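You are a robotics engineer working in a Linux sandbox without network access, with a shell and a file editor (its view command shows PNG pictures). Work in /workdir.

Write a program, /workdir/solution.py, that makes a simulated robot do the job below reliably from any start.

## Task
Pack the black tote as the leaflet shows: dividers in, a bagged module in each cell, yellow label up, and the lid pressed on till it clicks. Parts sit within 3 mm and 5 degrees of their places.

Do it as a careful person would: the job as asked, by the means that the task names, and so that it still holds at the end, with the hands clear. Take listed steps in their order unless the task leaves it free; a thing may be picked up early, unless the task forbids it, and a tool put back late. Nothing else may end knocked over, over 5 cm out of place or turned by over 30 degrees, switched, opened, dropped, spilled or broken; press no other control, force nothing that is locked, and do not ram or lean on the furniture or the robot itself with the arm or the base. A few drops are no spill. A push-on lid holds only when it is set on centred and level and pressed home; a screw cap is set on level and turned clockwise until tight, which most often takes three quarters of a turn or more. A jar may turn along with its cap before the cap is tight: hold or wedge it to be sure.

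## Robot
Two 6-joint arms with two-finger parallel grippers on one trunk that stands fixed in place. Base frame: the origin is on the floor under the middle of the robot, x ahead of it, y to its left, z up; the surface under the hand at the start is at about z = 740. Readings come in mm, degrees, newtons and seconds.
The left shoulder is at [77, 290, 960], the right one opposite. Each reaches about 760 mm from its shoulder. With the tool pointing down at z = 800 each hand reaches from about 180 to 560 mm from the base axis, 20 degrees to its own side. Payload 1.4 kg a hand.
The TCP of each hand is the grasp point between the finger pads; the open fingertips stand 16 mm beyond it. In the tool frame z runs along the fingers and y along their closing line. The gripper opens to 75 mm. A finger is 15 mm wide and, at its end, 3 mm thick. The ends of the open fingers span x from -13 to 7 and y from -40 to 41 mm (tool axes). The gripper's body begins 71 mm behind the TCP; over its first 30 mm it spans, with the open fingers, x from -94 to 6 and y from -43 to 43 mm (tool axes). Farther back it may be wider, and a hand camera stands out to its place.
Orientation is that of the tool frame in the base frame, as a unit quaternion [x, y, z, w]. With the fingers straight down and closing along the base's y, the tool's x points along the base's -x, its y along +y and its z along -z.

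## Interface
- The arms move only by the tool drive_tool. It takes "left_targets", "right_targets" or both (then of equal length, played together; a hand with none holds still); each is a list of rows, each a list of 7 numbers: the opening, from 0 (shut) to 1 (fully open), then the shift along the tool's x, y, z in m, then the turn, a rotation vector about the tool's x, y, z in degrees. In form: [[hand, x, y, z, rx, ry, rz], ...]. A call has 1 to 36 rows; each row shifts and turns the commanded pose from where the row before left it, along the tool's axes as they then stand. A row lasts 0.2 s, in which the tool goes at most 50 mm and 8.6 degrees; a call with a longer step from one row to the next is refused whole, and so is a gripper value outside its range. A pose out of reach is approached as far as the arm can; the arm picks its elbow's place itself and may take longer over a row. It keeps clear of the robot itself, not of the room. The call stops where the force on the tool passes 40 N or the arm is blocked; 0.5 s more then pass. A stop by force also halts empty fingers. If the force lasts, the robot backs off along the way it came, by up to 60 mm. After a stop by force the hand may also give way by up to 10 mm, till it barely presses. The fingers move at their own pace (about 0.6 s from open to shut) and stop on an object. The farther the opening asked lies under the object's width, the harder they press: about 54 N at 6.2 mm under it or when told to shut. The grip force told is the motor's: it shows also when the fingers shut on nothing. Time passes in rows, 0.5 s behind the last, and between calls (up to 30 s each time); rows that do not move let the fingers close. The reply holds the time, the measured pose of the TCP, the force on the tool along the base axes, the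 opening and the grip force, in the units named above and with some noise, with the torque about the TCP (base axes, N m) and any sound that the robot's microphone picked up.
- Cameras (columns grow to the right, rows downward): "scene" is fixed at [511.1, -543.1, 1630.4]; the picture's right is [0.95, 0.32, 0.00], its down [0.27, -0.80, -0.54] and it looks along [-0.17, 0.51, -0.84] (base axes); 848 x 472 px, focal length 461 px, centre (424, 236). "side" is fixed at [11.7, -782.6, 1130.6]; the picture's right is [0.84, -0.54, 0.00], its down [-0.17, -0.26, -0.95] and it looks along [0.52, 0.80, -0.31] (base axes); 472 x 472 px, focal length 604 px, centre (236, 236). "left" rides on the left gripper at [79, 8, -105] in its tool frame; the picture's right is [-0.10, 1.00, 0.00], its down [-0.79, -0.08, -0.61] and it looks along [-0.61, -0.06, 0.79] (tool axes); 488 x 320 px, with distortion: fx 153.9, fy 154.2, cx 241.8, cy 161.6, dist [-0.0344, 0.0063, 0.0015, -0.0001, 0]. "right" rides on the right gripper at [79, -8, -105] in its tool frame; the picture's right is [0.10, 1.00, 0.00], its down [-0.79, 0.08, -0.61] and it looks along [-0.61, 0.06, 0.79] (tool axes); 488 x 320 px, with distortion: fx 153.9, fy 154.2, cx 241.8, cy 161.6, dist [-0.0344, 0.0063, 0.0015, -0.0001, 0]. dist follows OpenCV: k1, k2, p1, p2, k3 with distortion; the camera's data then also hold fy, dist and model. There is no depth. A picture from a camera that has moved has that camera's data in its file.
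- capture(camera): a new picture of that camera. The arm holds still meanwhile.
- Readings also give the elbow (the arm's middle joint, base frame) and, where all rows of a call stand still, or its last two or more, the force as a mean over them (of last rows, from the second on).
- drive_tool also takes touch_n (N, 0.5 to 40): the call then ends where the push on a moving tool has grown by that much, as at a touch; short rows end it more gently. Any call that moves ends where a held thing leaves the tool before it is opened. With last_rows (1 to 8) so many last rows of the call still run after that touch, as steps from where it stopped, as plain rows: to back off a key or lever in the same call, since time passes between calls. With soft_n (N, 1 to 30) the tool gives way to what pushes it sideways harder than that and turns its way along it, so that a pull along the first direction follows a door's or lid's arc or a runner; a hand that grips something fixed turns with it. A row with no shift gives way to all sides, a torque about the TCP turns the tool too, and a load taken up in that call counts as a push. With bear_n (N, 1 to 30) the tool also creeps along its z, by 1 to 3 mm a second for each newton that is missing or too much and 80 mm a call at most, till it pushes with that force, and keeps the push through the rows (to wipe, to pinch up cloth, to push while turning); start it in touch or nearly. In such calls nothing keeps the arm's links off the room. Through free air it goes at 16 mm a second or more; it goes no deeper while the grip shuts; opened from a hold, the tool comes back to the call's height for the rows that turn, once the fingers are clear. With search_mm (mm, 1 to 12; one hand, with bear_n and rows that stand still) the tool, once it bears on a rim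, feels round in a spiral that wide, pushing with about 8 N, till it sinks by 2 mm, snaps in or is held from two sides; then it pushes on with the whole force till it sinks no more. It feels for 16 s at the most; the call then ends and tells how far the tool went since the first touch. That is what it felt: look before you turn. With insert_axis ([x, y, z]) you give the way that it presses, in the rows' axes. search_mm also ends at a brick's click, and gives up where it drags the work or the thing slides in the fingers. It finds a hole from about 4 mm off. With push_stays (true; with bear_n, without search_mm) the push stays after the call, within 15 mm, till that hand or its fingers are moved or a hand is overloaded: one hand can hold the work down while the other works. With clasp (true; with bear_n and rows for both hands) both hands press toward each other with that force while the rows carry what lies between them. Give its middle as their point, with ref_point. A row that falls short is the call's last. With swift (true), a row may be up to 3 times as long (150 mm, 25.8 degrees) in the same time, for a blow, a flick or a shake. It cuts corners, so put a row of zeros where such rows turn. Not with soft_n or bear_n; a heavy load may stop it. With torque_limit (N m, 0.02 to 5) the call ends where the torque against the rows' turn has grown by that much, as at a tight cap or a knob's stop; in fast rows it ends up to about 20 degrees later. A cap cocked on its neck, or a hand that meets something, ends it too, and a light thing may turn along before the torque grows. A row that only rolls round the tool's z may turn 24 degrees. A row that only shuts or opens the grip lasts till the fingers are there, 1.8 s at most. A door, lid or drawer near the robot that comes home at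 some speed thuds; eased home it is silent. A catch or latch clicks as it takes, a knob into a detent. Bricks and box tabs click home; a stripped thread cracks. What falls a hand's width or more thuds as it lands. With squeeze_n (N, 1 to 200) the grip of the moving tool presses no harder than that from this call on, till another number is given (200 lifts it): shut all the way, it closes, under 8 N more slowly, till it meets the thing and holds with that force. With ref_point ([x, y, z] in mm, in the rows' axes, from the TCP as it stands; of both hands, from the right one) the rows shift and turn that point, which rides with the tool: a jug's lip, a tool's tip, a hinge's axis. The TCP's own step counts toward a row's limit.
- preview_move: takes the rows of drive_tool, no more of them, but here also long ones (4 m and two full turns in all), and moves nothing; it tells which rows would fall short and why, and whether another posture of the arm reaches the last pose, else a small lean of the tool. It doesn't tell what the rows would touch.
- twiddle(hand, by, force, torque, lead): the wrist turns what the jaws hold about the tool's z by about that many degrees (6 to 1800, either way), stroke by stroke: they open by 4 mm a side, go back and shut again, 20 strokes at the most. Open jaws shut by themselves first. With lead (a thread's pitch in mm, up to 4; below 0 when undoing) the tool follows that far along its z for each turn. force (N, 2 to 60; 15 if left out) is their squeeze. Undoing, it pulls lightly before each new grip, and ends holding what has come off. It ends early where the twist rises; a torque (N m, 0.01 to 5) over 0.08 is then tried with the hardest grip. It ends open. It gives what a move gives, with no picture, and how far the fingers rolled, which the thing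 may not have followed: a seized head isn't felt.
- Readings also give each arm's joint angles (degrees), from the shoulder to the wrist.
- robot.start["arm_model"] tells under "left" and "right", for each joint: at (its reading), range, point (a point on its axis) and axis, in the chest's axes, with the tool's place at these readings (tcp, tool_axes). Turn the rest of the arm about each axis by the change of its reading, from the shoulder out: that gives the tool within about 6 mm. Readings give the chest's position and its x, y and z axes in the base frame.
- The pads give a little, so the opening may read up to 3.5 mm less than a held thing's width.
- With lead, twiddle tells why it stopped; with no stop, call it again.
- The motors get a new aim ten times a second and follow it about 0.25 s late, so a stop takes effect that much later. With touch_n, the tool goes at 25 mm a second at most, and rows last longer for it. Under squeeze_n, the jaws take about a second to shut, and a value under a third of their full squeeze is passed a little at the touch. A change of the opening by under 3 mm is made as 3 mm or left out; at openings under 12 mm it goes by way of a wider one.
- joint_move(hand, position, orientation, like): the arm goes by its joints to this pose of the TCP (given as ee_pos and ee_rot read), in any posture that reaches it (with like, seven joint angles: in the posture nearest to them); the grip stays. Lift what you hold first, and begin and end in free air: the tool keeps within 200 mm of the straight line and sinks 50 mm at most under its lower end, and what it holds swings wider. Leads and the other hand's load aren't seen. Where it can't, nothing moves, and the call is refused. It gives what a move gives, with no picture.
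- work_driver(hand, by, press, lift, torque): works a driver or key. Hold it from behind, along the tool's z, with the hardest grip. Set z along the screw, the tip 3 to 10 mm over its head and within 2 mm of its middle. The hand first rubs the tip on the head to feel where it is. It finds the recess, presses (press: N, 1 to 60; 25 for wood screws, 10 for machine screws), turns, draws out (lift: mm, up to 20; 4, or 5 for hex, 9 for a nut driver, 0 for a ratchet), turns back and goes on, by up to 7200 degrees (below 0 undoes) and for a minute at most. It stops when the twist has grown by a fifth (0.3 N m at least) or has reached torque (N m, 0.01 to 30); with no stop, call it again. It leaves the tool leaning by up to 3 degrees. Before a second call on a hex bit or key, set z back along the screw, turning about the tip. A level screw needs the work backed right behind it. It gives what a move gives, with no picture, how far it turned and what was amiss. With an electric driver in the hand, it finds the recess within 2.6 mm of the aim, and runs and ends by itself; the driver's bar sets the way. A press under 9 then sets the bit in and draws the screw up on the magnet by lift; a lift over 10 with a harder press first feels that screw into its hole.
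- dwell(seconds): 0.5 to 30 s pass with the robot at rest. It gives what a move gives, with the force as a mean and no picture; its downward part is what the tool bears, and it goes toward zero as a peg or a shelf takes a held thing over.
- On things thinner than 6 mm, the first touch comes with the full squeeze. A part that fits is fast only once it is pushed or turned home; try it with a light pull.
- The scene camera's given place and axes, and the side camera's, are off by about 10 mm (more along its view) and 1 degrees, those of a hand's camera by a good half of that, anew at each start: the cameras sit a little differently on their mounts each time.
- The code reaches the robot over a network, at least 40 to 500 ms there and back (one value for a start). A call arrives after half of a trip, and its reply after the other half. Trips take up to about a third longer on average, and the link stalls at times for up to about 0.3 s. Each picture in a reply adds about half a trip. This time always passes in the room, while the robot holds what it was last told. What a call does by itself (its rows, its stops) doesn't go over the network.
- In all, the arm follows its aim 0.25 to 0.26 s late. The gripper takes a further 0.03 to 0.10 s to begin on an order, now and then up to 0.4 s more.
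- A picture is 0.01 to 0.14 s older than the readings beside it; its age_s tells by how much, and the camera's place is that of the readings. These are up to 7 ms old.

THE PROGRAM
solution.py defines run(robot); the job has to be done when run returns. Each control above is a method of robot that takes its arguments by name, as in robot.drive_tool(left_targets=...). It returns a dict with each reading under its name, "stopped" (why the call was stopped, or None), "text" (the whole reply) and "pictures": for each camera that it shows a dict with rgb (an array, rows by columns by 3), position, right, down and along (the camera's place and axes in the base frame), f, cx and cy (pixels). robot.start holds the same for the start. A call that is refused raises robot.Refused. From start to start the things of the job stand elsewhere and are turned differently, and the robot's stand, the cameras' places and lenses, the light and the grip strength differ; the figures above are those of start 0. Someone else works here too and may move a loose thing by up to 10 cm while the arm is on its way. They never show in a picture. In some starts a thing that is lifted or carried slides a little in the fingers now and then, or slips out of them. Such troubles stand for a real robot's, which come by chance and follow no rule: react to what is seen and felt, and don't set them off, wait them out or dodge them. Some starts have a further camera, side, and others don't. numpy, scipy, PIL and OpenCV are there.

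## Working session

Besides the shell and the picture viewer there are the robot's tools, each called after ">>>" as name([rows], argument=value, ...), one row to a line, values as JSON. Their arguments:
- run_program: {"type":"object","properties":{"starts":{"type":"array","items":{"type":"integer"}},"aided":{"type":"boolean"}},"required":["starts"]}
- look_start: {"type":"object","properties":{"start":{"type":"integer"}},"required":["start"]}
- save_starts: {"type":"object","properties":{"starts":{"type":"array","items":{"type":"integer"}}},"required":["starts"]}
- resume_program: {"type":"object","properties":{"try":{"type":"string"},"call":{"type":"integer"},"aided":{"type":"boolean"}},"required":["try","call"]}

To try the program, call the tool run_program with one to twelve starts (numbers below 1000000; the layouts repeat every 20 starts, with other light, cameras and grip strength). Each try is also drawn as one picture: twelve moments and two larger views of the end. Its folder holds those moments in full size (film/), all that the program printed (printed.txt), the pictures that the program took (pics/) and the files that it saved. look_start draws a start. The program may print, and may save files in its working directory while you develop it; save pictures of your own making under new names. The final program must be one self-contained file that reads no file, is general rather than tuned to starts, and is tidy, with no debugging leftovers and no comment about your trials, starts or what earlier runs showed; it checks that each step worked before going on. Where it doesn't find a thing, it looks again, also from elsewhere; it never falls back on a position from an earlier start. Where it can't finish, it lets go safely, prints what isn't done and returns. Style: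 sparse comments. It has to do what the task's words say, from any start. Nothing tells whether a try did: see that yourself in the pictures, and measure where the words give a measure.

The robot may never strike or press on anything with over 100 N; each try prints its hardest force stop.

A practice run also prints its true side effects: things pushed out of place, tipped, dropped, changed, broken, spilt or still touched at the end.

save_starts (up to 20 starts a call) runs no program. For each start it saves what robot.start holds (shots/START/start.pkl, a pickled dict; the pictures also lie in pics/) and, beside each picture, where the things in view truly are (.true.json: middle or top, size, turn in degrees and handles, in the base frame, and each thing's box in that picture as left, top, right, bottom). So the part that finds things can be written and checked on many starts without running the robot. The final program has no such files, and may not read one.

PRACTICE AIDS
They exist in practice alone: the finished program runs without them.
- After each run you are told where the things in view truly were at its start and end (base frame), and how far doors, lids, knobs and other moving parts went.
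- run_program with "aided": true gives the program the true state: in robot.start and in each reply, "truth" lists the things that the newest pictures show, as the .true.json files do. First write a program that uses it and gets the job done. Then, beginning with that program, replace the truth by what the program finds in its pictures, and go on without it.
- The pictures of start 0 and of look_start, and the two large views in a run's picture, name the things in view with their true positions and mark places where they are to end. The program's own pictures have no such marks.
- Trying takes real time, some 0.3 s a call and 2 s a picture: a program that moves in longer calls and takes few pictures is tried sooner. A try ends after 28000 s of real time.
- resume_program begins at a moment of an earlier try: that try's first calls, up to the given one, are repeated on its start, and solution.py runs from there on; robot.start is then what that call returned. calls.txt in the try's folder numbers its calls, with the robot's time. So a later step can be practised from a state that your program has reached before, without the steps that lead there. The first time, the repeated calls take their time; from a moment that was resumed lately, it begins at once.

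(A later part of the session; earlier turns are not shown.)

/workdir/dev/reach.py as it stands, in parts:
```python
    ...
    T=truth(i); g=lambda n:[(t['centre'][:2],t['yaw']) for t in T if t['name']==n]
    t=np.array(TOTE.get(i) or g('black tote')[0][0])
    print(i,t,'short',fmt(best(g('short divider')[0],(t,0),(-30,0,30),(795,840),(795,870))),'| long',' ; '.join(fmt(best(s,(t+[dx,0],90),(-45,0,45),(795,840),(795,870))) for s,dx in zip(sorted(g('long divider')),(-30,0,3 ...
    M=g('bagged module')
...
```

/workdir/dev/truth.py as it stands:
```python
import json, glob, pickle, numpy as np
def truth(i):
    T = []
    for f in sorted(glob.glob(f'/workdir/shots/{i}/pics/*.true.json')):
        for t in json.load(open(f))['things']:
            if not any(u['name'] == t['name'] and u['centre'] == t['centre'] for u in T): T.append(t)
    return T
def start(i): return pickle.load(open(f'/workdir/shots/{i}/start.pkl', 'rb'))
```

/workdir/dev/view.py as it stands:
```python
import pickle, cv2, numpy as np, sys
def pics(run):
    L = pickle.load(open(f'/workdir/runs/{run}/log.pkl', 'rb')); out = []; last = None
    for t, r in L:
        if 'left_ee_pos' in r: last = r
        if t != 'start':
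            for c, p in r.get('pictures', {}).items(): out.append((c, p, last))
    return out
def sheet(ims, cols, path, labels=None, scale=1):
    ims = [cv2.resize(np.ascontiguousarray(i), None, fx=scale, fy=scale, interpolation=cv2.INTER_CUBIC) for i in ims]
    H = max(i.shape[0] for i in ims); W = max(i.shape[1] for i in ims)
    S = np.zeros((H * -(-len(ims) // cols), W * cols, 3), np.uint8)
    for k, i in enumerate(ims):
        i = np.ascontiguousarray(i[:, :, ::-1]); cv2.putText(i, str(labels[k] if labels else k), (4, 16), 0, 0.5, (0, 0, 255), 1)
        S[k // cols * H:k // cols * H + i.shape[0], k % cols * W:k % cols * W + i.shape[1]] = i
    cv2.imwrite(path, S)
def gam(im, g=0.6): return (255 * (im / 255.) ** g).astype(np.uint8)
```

View /workdir/tmp/z.png

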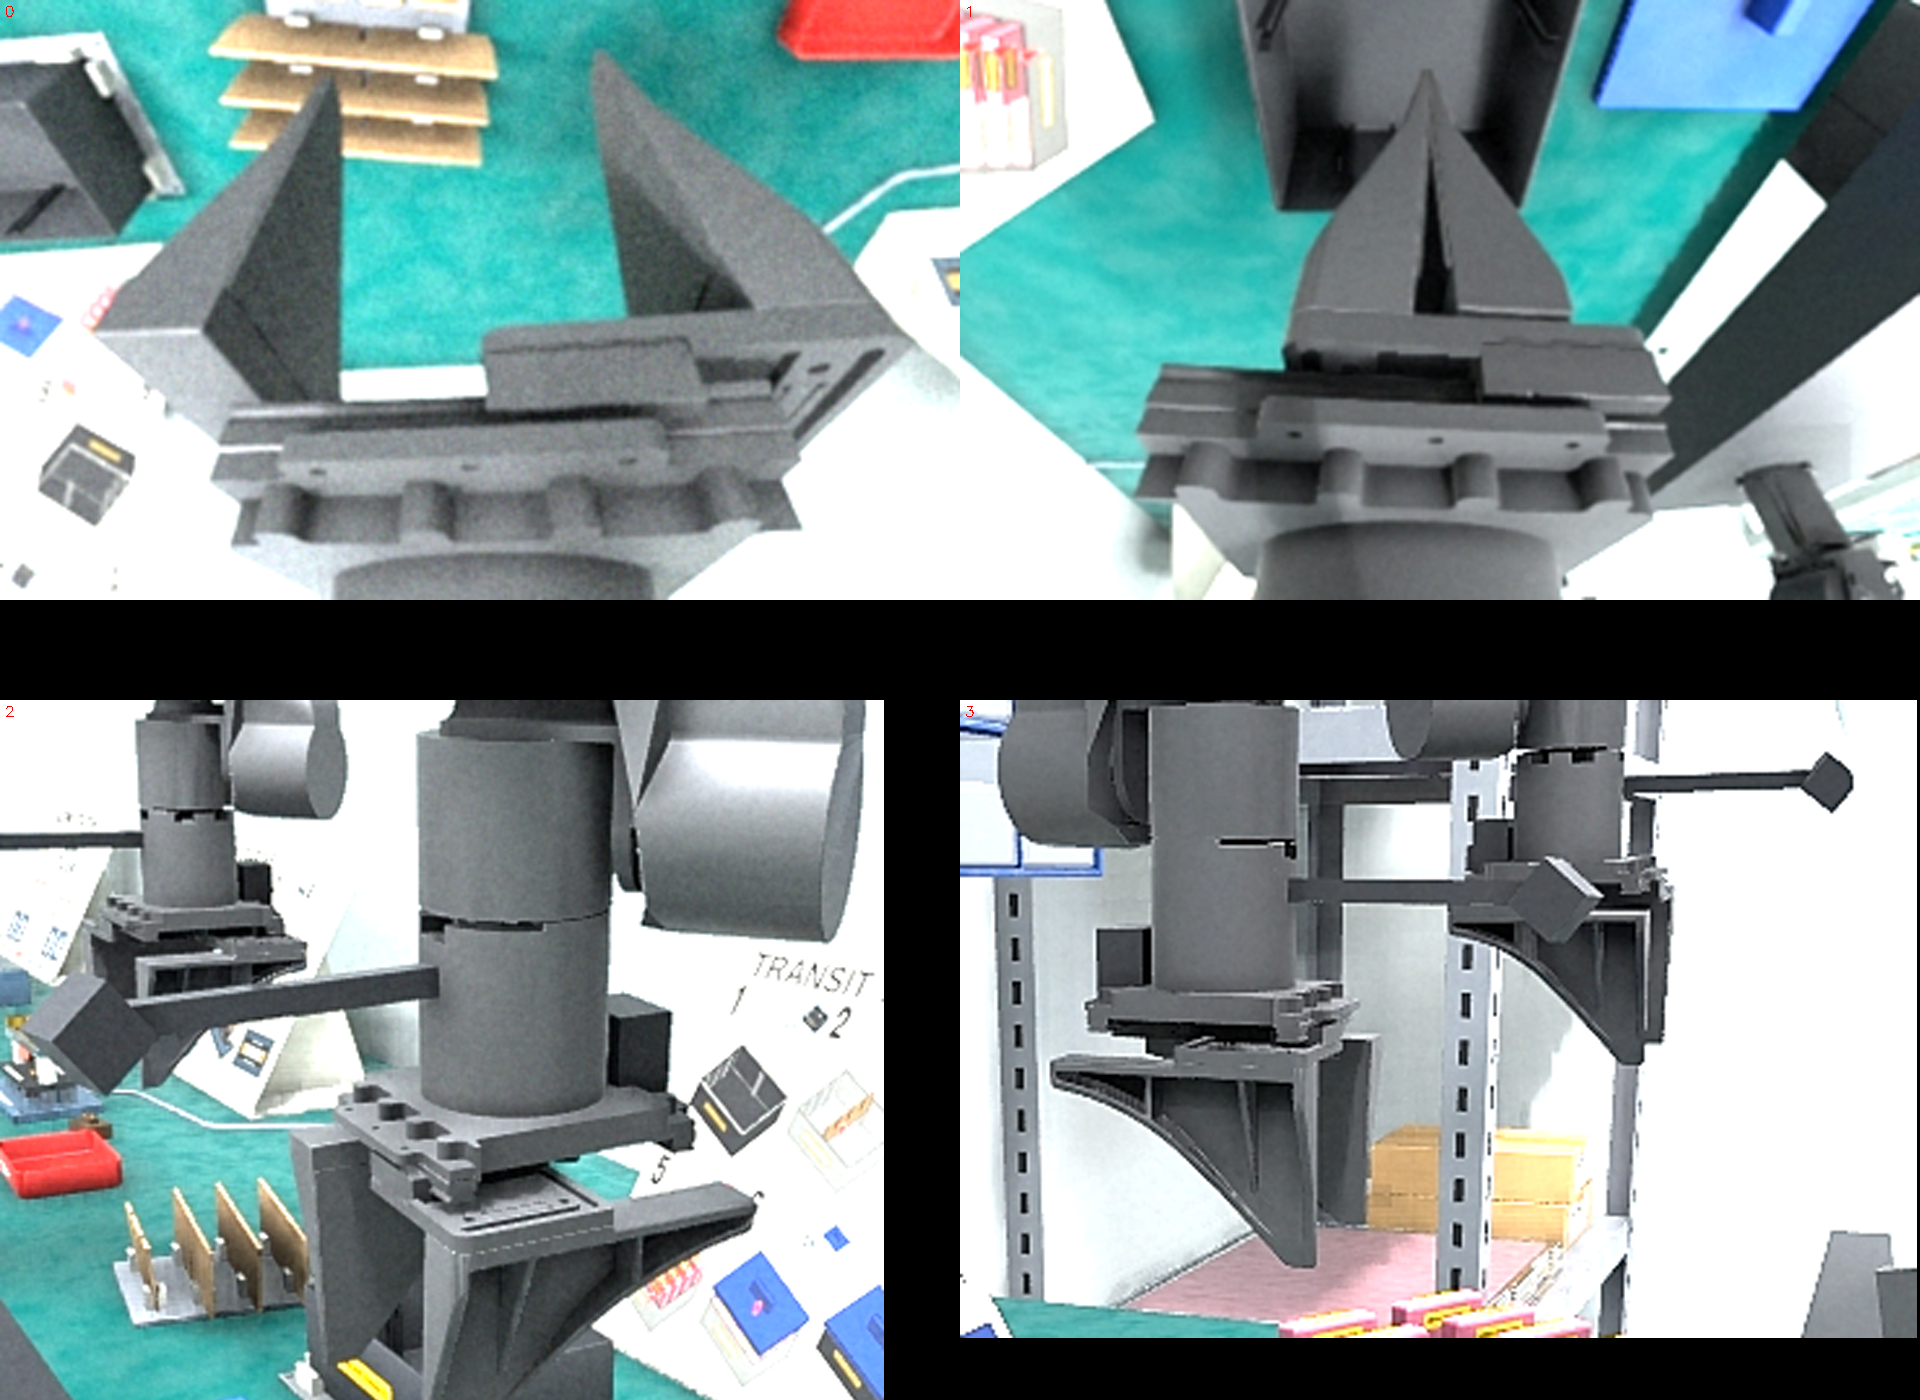

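```bash
mkdir -p /workdir/src; cd /workdir; cat > src/a_head.py <<'EOF'
"""Packs the transit tote: short divider, three long dividers, eight bagged modules, lid."""
import itertools

import cv2
import numpy as np
from scipy.spatial import ConvexHull
from scipy.spatial.transform import Rotation

TABLE = 740.0
SIDE = {'left': 1, 'right': -1}


# ---------------------------------------------------------------- poses (4 x 4, mm and degrees)

def pose(p=(0, 0, 0), rot=(0, 0, 0)):
    T = np.eye(4)
    T[:3, :3] = rot if np.ndim(rot) == 2 else Rotation.from_rotvec(rot, degrees=True).as_matrix()
    T[:3, 3] = p
    return T


def shift(x=0.0, y=0.0, z=0.0):
    return pose((x, y, z))


def turn(x=0.0, y=0.0, z=0.0):
    return pose(rot=(x, y, z))


def inv(T):
    return pose(-T[:3, :3].T @ T[:3, 3], T[:3, :3].T)


def apply(T, points):
    return np.asarray(points, float) @ T[:3, :3].T + T[:3, 3]


def twist(T):
    """Shift and rotation vector of a pose, as six numbers."""
    return np.r_[T[:3, 3], Rotation.from_matrix(T[:3, :3]).as_rotvec(degrees=True)]


def yaw_of(T):
    return np.degrees(np.arctan2(T[1, 0], T[0, 0]))


def unit(v):
    return v / np.maximum(np.linalg.norm(v, axis=-1, keepdims=True), 1e-9)


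DOWN = turn(y=180)

EOF
cat > src/c_shapes.py <<'EOF'

# ---------------------------------------------------------------- shapes

class Solid:
    """A convex body of one colour. Its outline is fitted to pictures unless it is only in the way."""

    def __init__(self, points, colour, outline=True, opaque=True):
        hull = ConvexHull(points)
        self.colour, self.outline, self.opaque = colour, outline, opaque
        self.points = hull.points[hull.vertices]
        self.middle = self.points.mean(0)
        self.planes, face = np.unique(hull.equations.round(5) + 0.0, axis=0, return_inverse=True)
        face = face.ravel()
        edges = [(*np.delete(corners, k), face[i], face[j])
                 for i, corners in enumerate(hull.simplices)
                 for k, j in enumerate(hull.neighbors[i]) if face[i] < face[j]]
        edges = np.array(edges)
        self.ends, self.faces = hull.points[edges[:, :2]], edges[:, 2:]

    def silhouette(self, eye):
        front = self.planes[:, :3] @ eye + self.planes[:, 3] > 0
        return self.ends[front[self.faces[:, 0]] != front[self.faces[:, 1]]]

    def depth(self, eye, rays):
        """How far along each ray it is entered; infinite where it is missed."""
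        gap = self.planes[:, :3] @ eye + self.planes[:, 3]
        rate = rays @ self.planes[:, :3].T
        t = -gap / np.where(np.abs(rate) < 1e-9, 1e-9, rate)
        near = np.where(rate < 0, t, -np.inf).max(1)
        far = np.where(rate >= 0, t, np.inf).min(1)
        return np.where((near < far) & (far > 0), np.maximum(near, 0), np.inf)

    def distance(self, points):
        return (points @ self.planes[:, :3].T + self.planes[:, 3]).max(-1)


def corners(xs, ys, zs):
    xs, ys, zs = [(-v, v) if np.isscalar(v) else v for v in (xs, ys, zs)]
    return np.array(list(itertools.product(xs, ys, zs)), float)


def box(xs, ys, zs, colour, **options):
    return Solid(corners(xs, ys, zs), colour, **options)


class Thing:
    def __init__(self, solids, T=None, name=''):
        self.solids, self.name = solids, name
        self.T = np.eye(4) if T is None else T

EOF
cat > src/d_vision.py <<'EOF'

# ---------------------------------------------------------------- pictures

def ramp(x, low, high):
    return np.clip((x - low) / (high - low), 0, 1)


def colour_maps(rgb):
    """How much each pixel looks like each material, from 0 to 1."""
    smooth = cv2.GaussianBlur(rgb, (0, 0), 0.6) + 4
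    r, g, b = np.moveaxis(smooth, 2, 0)
    red, blue, light = np.log(r / g), np.log(b / g), smooth.mean(2)
    mat = ramp(-red, 0.25, 0.55) * ramp(-blue, -0.25, -0.12)
    level = np.median(g[mat > 0.9]) if (mat > 0.9).sum() > 500 else 90.0
    plain = ramp(-np.abs(red), -0.36, -0.12) * ramp(-np.abs(blue), -0.32, -0.14)
    yellow = ramp(-blue, 0.6, 0.85) * ramp(red, -0.2, -0.05) * ramp(-red, -0.45, -0.3) * ramp(g / level, 0.6, 0.9)
    return {
        'mat': mat,
        'black': plain * ramp(-light / level, -1.25, -0.95),
        'grey': plain * ramp(light / level, 0.85, 1.15),
        'blue': ramp(blue, 0.17, 0.4) * ramp(-red, 0.0, 0.15),
        'card': ramp(red - blue, 0.17, 0.42) * ramp(-blue, 0.05, 0.2) * ramp(red, -0.05, 0.08) * (1 - yellow),
        'pink': ramp(red, 0.1, 0.28) * ramp(blue, -0.2, -0.02) * ramp(-red, -1.1, -0.85),
        'yellow': yellow,
    }


class View:
    """One picture with its lens and its place T in the world."""

    def __init__(self, picture, T):
        self.T = T
        self.focal = np.array([picture['f'], picture.get('fy', picture['f'])], float)
        self.centre = np.array([picture['cx'], picture['cy']], float)
        self.dist = np.array(picture.get('dist', np.zeros(5)), float)
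        self.rgb = picture['rgb'].astype(np.float32)
        self.size = np.array(self.rgb.shape[1::-1])
        self.maps = colour_maps(self.rgb)
        self.maps['bag'] = np.minimum(1, self.maps['pink'] + self.maps['yellow'])
        self.hidden = np.zeros(self.rgb.shape[:2], np.float32)

    def pixels(self, local):
        xy = local[..., :2] / np.maximum(local[..., 2:], 1e-3)
        x, y = xy[..., 0], xy[..., 1]
        k1, k2, p1, p2, k3 = self.dist
        r2 = np.minimum(x * x + y * y, 6.0)
        radial = 1 + r2 * (k1 + r2 * (k2 + r2 * k3))
        bent = np.stack([x * radial + 2 * p1 * np.clip(x * y, -3, 3) + p2 * r2 * (1 + 2 * x * x / (x * x + y * y + 1e-9)),
                         y * radial + 2 * p2 * np.clip(x * y, -3, 3) + p1 * r2 * (1 + 2 * y * y / (x * x + y * y + 1e-9))], -1)
        return bent * self.focal + self.centre - 0.5

    def project(self, points):
        return self.pixels(apply(inv(self.T), points))

    def rays(self, uv):
        local = np.ones(uv.shape[:-1] + (3,))
        local[..., :2] = (uv - self.centre) / self.focal
        for _ in range(4):
            local[..., :2] += (uv - self.pixels(local)) / self.focal
        return unit(local) @ self.T[:3, :3].T

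    def on_plane(self, uv, z):
        rays, eye = self.rays(np.asarray(uv, float)), self.T[:3, 3]
        return eye + rays * ((z - eye[2]) / np.minimum(rays[..., 2:], -1e-3))

    def sample(self, image, uv, outside=0.0):
        flat = uv.reshape(-1, 2).astype(np.float32)
        rows = -(-len(flat) // 1000) + 1
        grid = np.resize(flat if len(flat) else np.zeros((1, 2), np.float32), (rows, 1000, 2))
        values = cv2.remap(image, grid, None, cv2.INTER_LINEAR, borderValue=(outside,) * 3)
        return values.reshape(rows * 1000, -1)[:len(flat)].reshape(uv.shape[:-1] + image.shape[2:])

    def covered(self, uv):
        return self.sample(self.hidden, uv, 1.0) > 0.05

    def hide(self, thing, margin):
        """Leaves out the part of the picture that a thing covers."""
        mask = np.zeros(self.hidden.shape, np.uint8)
        for solid in thing.solids:
            local = apply(inv(self.T) @ thing.T, solid.ends)
            local = np.linspace(local[:, 0], local[:, 1], 6).reshape(-1, 3)
            uv = self.pixels(local[local[:, 2] > 5]).clip(-3000, 3000)
            if len(uv) > 2:
                cv2.fillConvexPoly(mask, cv2.convexHull(uv.round().astype(np.int32)), 1)
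        disc = cv2.getStructuringElement(cv2.MORPH_ELLIPSE, (2 * margin + 1,) * 2)
        self.hidden = np.maximum(self.hidden, cv2.dilate(mask, disc))

    def cast(self, uv, things):
        """The colour and the distance of what the model shows at these pixels."""
        rays, colours = self.rays(uv), np.full(len(uv), '', object)
        nearest = np.full(len(uv), np.inf)
        for thing in things:
            eye, local = apply(inv(thing.T), self.T[:3, 3]), rays @ thing.T[:3, :3]
            for solid in thing.solids:
                if solid.opaque:
                    depth = solid.depth(eye, local)
                    colours[depth < nearest] = solid.colour
                    nearest = np.minimum(nearest, depth)
        return colours, nearest


def outline(view, thing, things, spacing=3.0):
    """Points on the thing's visible outline, with outward normals in the picture."""
    eye, to_camera = apply(inv(thing.T), view.T[:3, 3]), inv(view.T) @ thing.T
    points, normals, colours = [np.zeros((0, 3))], [np.zeros((0, 2))], []
    for solid in thing.solids:
        if not solid.outline:
            continue
        for a, b in solid.silhouette(eye):
            line = np.linspace(a, b, 24)
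            local = apply(to_camera, line)
            uv = view.pixels(local)
            seen = (local[:, 2] > 10) & (np.abs(uv - view.size / 2) < view.size / 2 + 30).all(1)
            run = np.r_[0, np.cumsum(np.linalg.norm(np.diff(uv, axis=0), axis=1) * (seen[1:] & seen[:-1]))]
            if run[-1] < spacing:
                continue
            count = int(run[-1] / spacing)
            share = np.interp((np.arange(count) + 0.5) * run[-1] / count, run, np.linspace(0, 1, 24))
            p = a + share[:, None] * (b - a)
            uv = view.pixels(apply(to_camera, p))
            along = unit(view.pixels(apply(to_camera, p + unit(b - a) * 0.1)) - uv)
            normal = along[:, ::-1] * [1, -1]
            inward = view.pixels(apply(to_camera, p + unit(solid.middle - p) * 0.1)) - uv
            points.append(p)
            normals.append(normal * -np.sign((normal * inward).sum(1, keepdims=True)))
            colours += [solid.colour] * count
    points, normals, colours = np.vstack(points), np.vstack(normals), np.array(colours, object)
    local = apply(to_camera, points)
    uv = view.pixels(local)
    keep = ~view.covered(uv + 3 * normals) & ~view.covered(uv - 2 * normals)
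    points, normals, colours, uv = points[keep], normals[keep], colours[keep], uv[keep]
    distance = np.linalg.norm(local[keep], axis=1)
    _, inner = view.cast(uv - 0.3 * normals, things)
    beside, outer = view.cast(uv + 1.5 * normals, things)
    beyond, _ = view.cast(uv + 3.5 * normals, things)
    keep = (inner > distance - 6) & (outer > distance - 4) & (beside != colours) & (beyond != colours)
    return points[keep], normals[keep], colours[keep]


def find_edges(view, uv, normals, colours, reach):
    """Where along each normal the colour ends (pixels), and how clearly."""
    steps = np.arange(-reach - 3, reach + 3.1, 0.5)
    along = normals[:, ::-1] * [1, -1]
    grid = (uv[:, None, None] + steps[None, :, None, None] * normals[:, None, None]
            + np.array([-1.0, 0.0, 1.0])[None, None, :, None] * along[:, None, None])
    member = np.zeros(grid.shape[:2])
    for colour in set(colours):
        member[colours == colour] = view.sample(view.maps[colour], grid[colours == colour]).mean(2)
    n = len(steps) - 12
    inner = sum(member[:, k:k + n] for k in (2, 3, 4)) / 3
    outer = sum(member[:, k:k + n] for k in (8, 9, 10)) / 3
    blocked = view.covered(grid[:, :, 1])
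    score = (inner - outer) * ~(blocked[:, 2:2 + n] | blocked[:, 10:10 + n])
    best = np.argmax(score * (1 - 0.4 * (steps[6:-6] / reach) ** 2), 1)
    rows = np.arange(len(uv))
    window = view.sample(view.rgb, grid).mean(2)[rows[:, None], best[:, None] + np.arange(13)]
    contrast = window[:, 10:12].mean(1) - window[:, 1:3].mean(1)
    axis = contrast + 3 * contrast.mean(1, keepdims=True)
    rise = np.maximum(np.diff((window * axis[:, None]).sum(2), axis=1), 0)
    rise = np.maximum(rise - 0.35 * rise.max(1, keepdims=True), 0) + 1e-9
    fine = rise @ (np.arange(12) - 5.5) / rise.sum(1) / 2
    return steps[6 + best] + fine, ramp(score[rows, best], 0.2, 0.5)


class Fit:
    """Moves the camera and the things, each within its leeway, till their outlines lie on the picture's edges.

    A leeway is six standard deviations (mm, degrees) along the mover's own axes; that of the camera
    is about the frame `pivot`.
    """

    def __init__(self, view, things, leeway, camera=None, pivot=None, reaches=(12, 8, 5, 3, 2)):
        pivot = view.T if pivot is None else pivot
        mount = inv(pivot) @ view.T
        starts = [pivot] + [thing.T for thing in leeway]
        sigma = np.concatenate([np.zeros(6) if s is None else s for s in [camera, *leeway.values()]])
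        x = np.zeros(len(sigma))
        for reach in reaches:
            marks = []
            for thing in leeway:
                points, normals, colours = outline(view, thing, things)
                uv = view.project(apply(thing.T, points))
                offset, weight = find_edges(view, uv, normals, colours, reach)
                marks.append((points, normals, uv + offset[:, None] * normals, weight))
            for scale in np.maximum(0.45, reach * np.array([0.6, 0.3, 0.2, 0.15])):
                normal, pull = np.eye(len(x)), -x.copy()
                self.found = {}
                for k, (thing, (points, normals, target, weight)) in enumerate(zip(leeway, marks), 1):
                    miss, rates = self.residuals(view, thing, points, normals, target, mount)
                    columns = np.r_[0:6, 6 * k:6 * k + 6]
                    rates = rates * sigma[columns]
                    w = weight / (1 + (miss / scale) ** 2) ** 2 / (2 * scale) ** 2
                    normal[np.ix_(columns, columns)] += rates.T @ (rates * w[:, None])
                    pull[columns] += rates.T @ (w * miss)
                    self.found[thing] = (int(((weight > 0.3) & (np.abs(miss) < 1.2)).sum()), len(miss))
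                x += np.linalg.solve(normal, pull)
                moves = (x * sigma).reshape(-1, 6)
                view.T = pivot @ pose(*moves[0].reshape(2, 3)) @ mount
                for thing, start, move in zip(leeway, starts[1:], moves[1:]):
                    thing.T = start @ pose(*move.reshape(2, 3))
        self.covariance = np.linalg.inv(normal) * np.outer(sigma, sigma)
        self.marks = marks

    @staticmethod
    def residuals(view, thing, points, normals, target, mount):
        to_camera = inv(view.T) @ thing.T
        local = apply(to_camera, points)
        uv = view.pixels(local)
        slope = np.stack([((view.pixels(local + 0.01 * e) - uv) * normals).sum(1) for e in np.eye(3)], 1) * 100
        own, about = slope @ to_camera[:3, :3], slope @ mount[:3, :3].T
        rates = np.hstack([-about, -np.radians(np.cross(apply(mount, local), about)),
                           own, np.radians(np.cross(points, own))])
        return ((target - uv) * normals).sum(1), rates

    def share(self, thing):
        hits, total = self.found[thing]
        return hits / max(total, 12)

EOF
cat > dev/lib.py <<'EOF'
import sys, pickle, glob
sys.path.insert(0, '/workdir/dev')
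import numpy as np
np.set_printoptions(precision=2, suppress=True, linewidth=200)
for _f in sorted(glob.glob('/workdir/src/*.py')):
    exec(compile(open(_f).read(), _f, 'exec'))
from view import pics, sheet, gam
from truth import truth, start
def cam_pose(p): 
    R = np.array([p['right'], p['down'], p['along']]).T; u, _, v = np.linalg.svd(R)
    return pose(p['position'], u @ v)
def read_pose(r, h): return pose(r[h + '_ee_pos'], Rotation.from_quat(r[h + '_ee_rot']).as_matrix())
def draw(view, things, S=3, fit=None, crop=None, g=0.6, wire=False):
    im = cv2.resize(gam(view.rgb.clip(0, 255), g), None, fx=S, fy=S, interpolation=cv2.INTER_CUBIC)
    px = lambda uv: tuple(int(round(((x + .5) * S - .5) * 8)) for x in uv)
    cs, _ = cv2.findContours(cv2.resize((view.hidden > 0).astype(np.uint8), None, fx=S, fy=S, interpolation=cv2.INTER_NEAREST), cv2.RETR_LIST, cv2.CHAIN_APPROX_SIMPLE)
    cv2.drawContours(im, cs, -1, (255, 128, 0), 1)
    for t in things:
        if wire:
            for s in t.solids:
                for a, b in s.ends:
                    L = apply(inv(view.T) @ t.T, np.linspace(a, b, 12))
                    L = L[L[:, 2] > 5]
                    uv = view.pixels(L).clip(-2000, 2000)
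                    for u, v in zip(uv, uv[1:]): cv2.line(im, px(u), px(v), (255, 0, 255), 1, cv2.LINE_AA, 3)
        else:
            P, N, C = outline(view, t, things)
            for uv in view.project(apply(t.T, P)): cv2.circle(im, px(uv), 8, (255, 0, 255), -1, cv2.LINE_AA, 3)
    if fit:
        for P, N, tg, w in fit.marks:
            for uv in tg[w > 0.3]: cv2.circle(im, px(uv), 7, (255, 255, 0), -1, cv2.LINE_AA, 3)
    if crop: im = im[crop[1] * S:crop[3] * S, crop[0] * S:crop[2] * S]
    return im
EOF
cat > tmp/t1.py <<'EOF'
exec(open('/workdir/dev/lib.py').read())
import time
P=pics('004_start1')
def gripper(gap):
    S=[box((-94,8),48,(-160,-62),'black')]
    for s in (1,-1):
        S.append(Solid([(x,s*(gap/2+y),z) for x,y,z in [(7,0,17),(-9,0,17),(7,3,17),(-9,3,17),(7,0,-62),(7,26,-62),(-80,0,-62),(-80,26,-62)]],'black'))
    return S
tote=Thing([box(63.5,92.5,(3,71),'black')],shift(430,-120,740))
ims=[]
for k in range(1,18):
    c,p,l=P[k]
    v=View(p,cam_pose(p)); R=read_pose(l,c)
    v.hide(Thing(gripper(l[c+'_finger_gap']),R),8)
    T0=v.T.copy(); t0=time.time()
    f=Fit(v,[tote],{tote:None},camera=[8,8,8,4,4,4],pivot=R,reaches=(24,16,12,8,5,3,2,2))
    E=v.T@inv(T0)@R
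    print(k,'dp',E[:3,3]-R[:3,3],'drot',twist(E@inv(R))[3:],f.found[tote],'sd',np.sqrt(np.diag(f.covariance))[:6],'%.2f'%(time.time()-t0))
    ims.append(draw(v,[tote],2,f,(60,0,430,240)))
sheet([ims[i] for i in (0,1,2,5,6,9,12,13,15)],3,'/workdir/tmp/z.png',scale=0.88)
EOF
python3 tmp/t1.py
```

```text
1 dp [-5.22 -4.25  6.46] drot [ 0.63  1.88 -1.89] (69, 77) sd [4.36 2.63 3.35 0.76 1.27 0.47] 0.04
2 dp [ 0.23 -2.82  6.44] drot [-2.7   3.27 -1.99] (78, 79) sd [1.31 2.65 0.4  1.26 0.58 0.35] 0.04
3 dp [ 3.26 -8.09  4.44] drot [ 0.87  3.43 -1.63] (162, 175) sd [0.3  0.85 0.3  0.46 0.27 0.1 ] 0.05
4 dp [ 0.43 -7.59  0.3 ] drot [ 0.35  3.8  -0.47] (147, 167) sd [0.3  0.64 0.52 0.54 0.31 0.2 ] 0.04
5 dp [  0.1  -12.05  -4.19] drot [ 0.98  3.72 -0.76] (158, 160) sd [0.35 0.4  0.46 0.3  0.2  0.17] 0.04
6 dp [ 0.84 -7.05  0.43] drot [-0.35  0.12 -1.47] (121, 141) sd [2.16 1.45 1.64 1.17 1.43 0.17] 0.04
7 dp [-0.94 -6.54  1.03] drot [ 0.2   0.37 -1.65] (130, 150) sd [0.45 4.28 0.37 2.96 0.42 0.13] 0.04
8 dp [-0.79 -6.62  0.7 ] drot [ 0.26  0.42 -1.66] (129, 151) sd [0.5  4.33 0.77 2.99 0.46 0.14] 0.04
9 dp [-2.05 -4.53  1.17] drot [ 0.16 -0.05 -1.36] (123, 153) sd [0.49 3.95 0.39 2.63 0.42 0.15] 0.04
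10 dp [0.48 0.   1.1 ] drot [ 0.27 -0.12 -1.66] (112, 122) sd [7.99 3.8  0.43 3.52 0.33 0.15] 0.04
11 dp [ 1.4  -0.56  0.71] drot [ 1.03 -0.17 -0.97] (106, 126) sd [4.04 2.96 0.52 3.27 0.28 0.16] 0.04
12 dp [-2.29 -2.83  0.42] drot [ 0.51 -0.36 -0.84] (129, 144) sd [4.46 3.17 2.14 2.35 0.17 1.09] 0.04
13 dp [ 4.23 -9.85  0.63] drot [ 0.91  3.01 -1.56] (130, 141) sd [0.62 0.78 0.67 0.59 0.27 0.3 ] 0.04
14 dp [-0.97 -7.29  1.65] drot [ 0.96  1.74 -1.15] (108, 116) sd [1.94 1.58 1.28 0.9  0.35 0.45] 0.04
15 dp [ 1.66 -6.17  1.78] drot [-0.02  2.92 -1.23] (115, 128) sd [0.6  1.37 0.63 0.9  0.3  0.28] 0.04
16 dp [ 0.13 -4.36  0.35] drot [ 0.81  1.39 -1.41] (111, 131) sd [0.77 1.29 0.63 0.88 0.38 0.29] 0.04
17 dp [-2.33 -2.59 -1.34] drot [-0.66  2.55 -3.55] (83, 120) sd [1.47 1.16 5.72 1.42 0.35 0.32] 0.04
```

View /workdir/tmp/z.png

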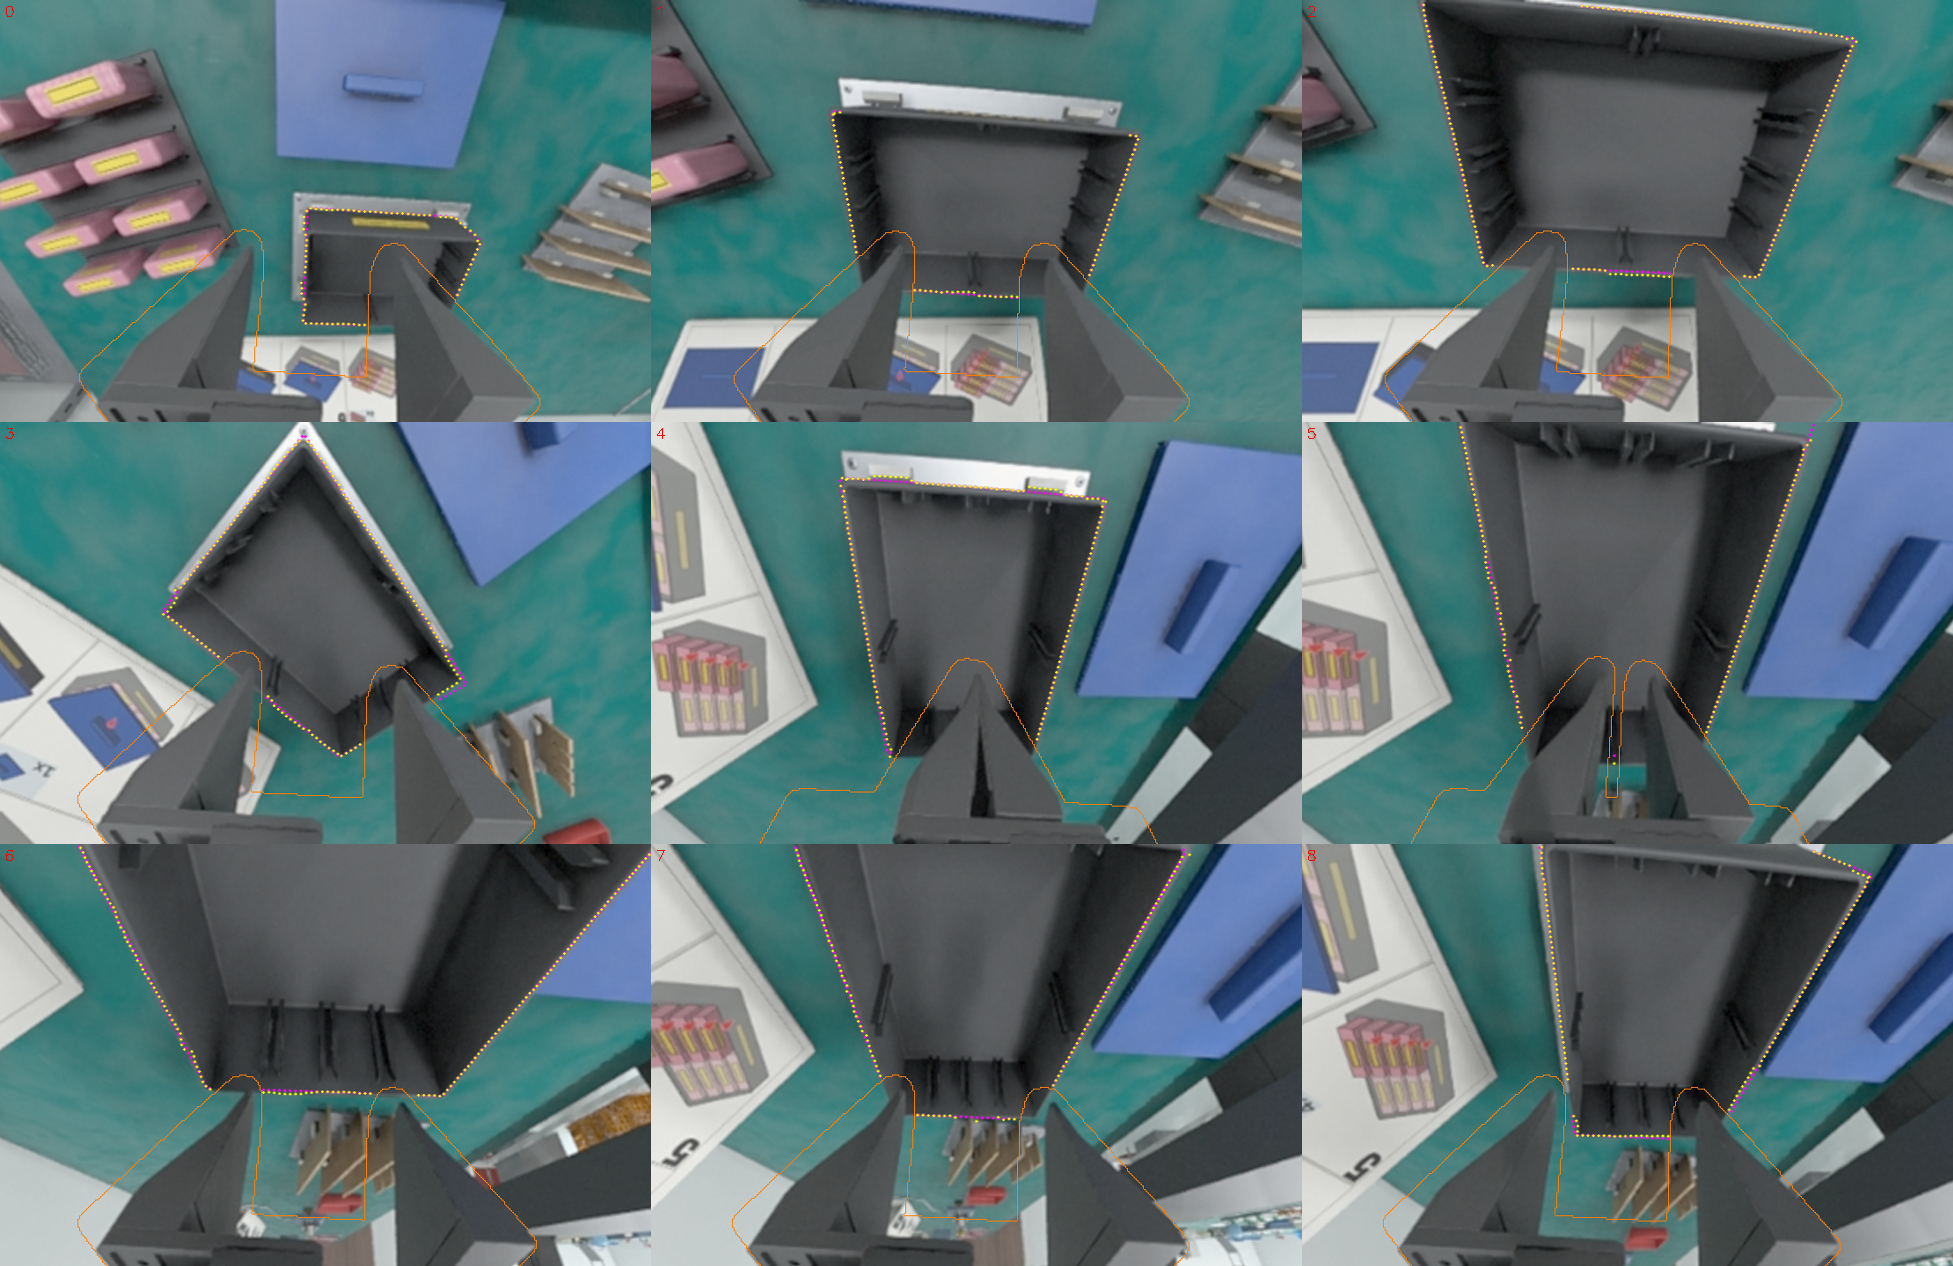

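```bash
cd /workdir; cat > dev/rect.py <<'EOF'
def rect(v, T, xs, ys, S=5, g=0.6, grid=10):
    X, Y = np.meshgrid(np.arange(xs[0], xs[1], 1 / S), np.arange(ys[1], ys[0], -1 / S))
    P = apply(T, np.stack([X, Y, 0 * X], -1)); L = apply(inv(v.T), P)
    uv = v.pixels(L).astype(np.float32); uv[L[..., 2] < 1] = -10
    im = gam(cv2.remap(v.rgb, uv, None, cv2.INTER_CUBIC).clip(0, 255), g)
    for x in range(int(np.ceil(xs[0] / grid)) * grid, xs[1], grid):
        c = int(round((x - xs[0]) * S)); im[::4, c] = (255, 255, 0) if x % (5 * grid) else (255, 0, 0)
        if x % (2 * grid) == 0: cv2.putText(im, str(x), (c + 1, im.shape[0] - 4), 0, 0.4, (255, 255, 255), 1)
    for y in range(int(np.ceil(ys[0] / grid)) * grid + grid * (ys[0] % grid == 0), ys[1], grid):
        c = int(round((ys[1] - y) * S)); im[c, ::4] = (255, 255, 0) if y % (5 * grid) else (255, 0, 0)
        cv2.putText(im, str(y), (1, c - 2), 0, 0.4, (255, 255, 255), 1)
    return im
EOF
cat > tmp/t2.py <<'EOF'
exec(open('/workdir/dev/lib.py').read()); exec(open('/workdir/dev/rect.py').read())
src=open('/workdir/tmp/t1.py').read(); exec(src[src.index('def gripper'):src.index('tote=')])
P=pics('004_start1')
T=truth(1)
def place(t): return shift(*t['centre'][:2],740)@turn(z=t['yaw'])
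g=lambda n:[place(t) for t in T if t['name']==n]
tote=Thing([box(92.5,63.5,(3,71),'black')],g('black tote')[0])
lid=Thing([box(96,67,(0,12),'blue')],g('blue lid')[0])
bh=Thing([box(102,102,(0,5),'black')],g('bag holder')[0])
dh=Thing([box(70,74,(0,6),'grey')],g('divider holder')[0])
mods=[Thing([box(38,9.5,(5,62),'bag')],t) for t in g('bagged module')]
dv=[Thing([box(88,1.5,(6,58),'card')],t) for t in g('long divider')]+[Thing([box(59,1.5,(6,58),'card')],t) for t in g('short divider')]
things=[tote,lid,bh,dh]+mods+dv
V={}
for k in range(27):
    c,p,l=P[k]
    v=View(p,cam_pose(p)); R=read_pose(l,c)
    v.hide(Thing(gripper(l[c+'_finger_gap']),R),8)
    f=Fit(v,things,{t:None for t in things},camera=[8,8,8,4,4,4],pivot=R,reaches=(20,16,12,8,5,3,2,2)); V[k]=v
sheet([rect(V[7],tote.T@shift(z=3),(-10,130),(-90,90)),rect(V[2],tote.T@shift(z=3),(-120,120),(-100,0),4),rect(V[21],dh.T@shift(z=6),(-90,90),(-90,90)),rect(V[23],dv[3].T@turn(x=90)@shift(z=1.5),(-70,70),(-5,70),6)],2,'/workdir/tmp/z.png')
EOF
python3 tmp/t2.py
```

```text
(no output)
```

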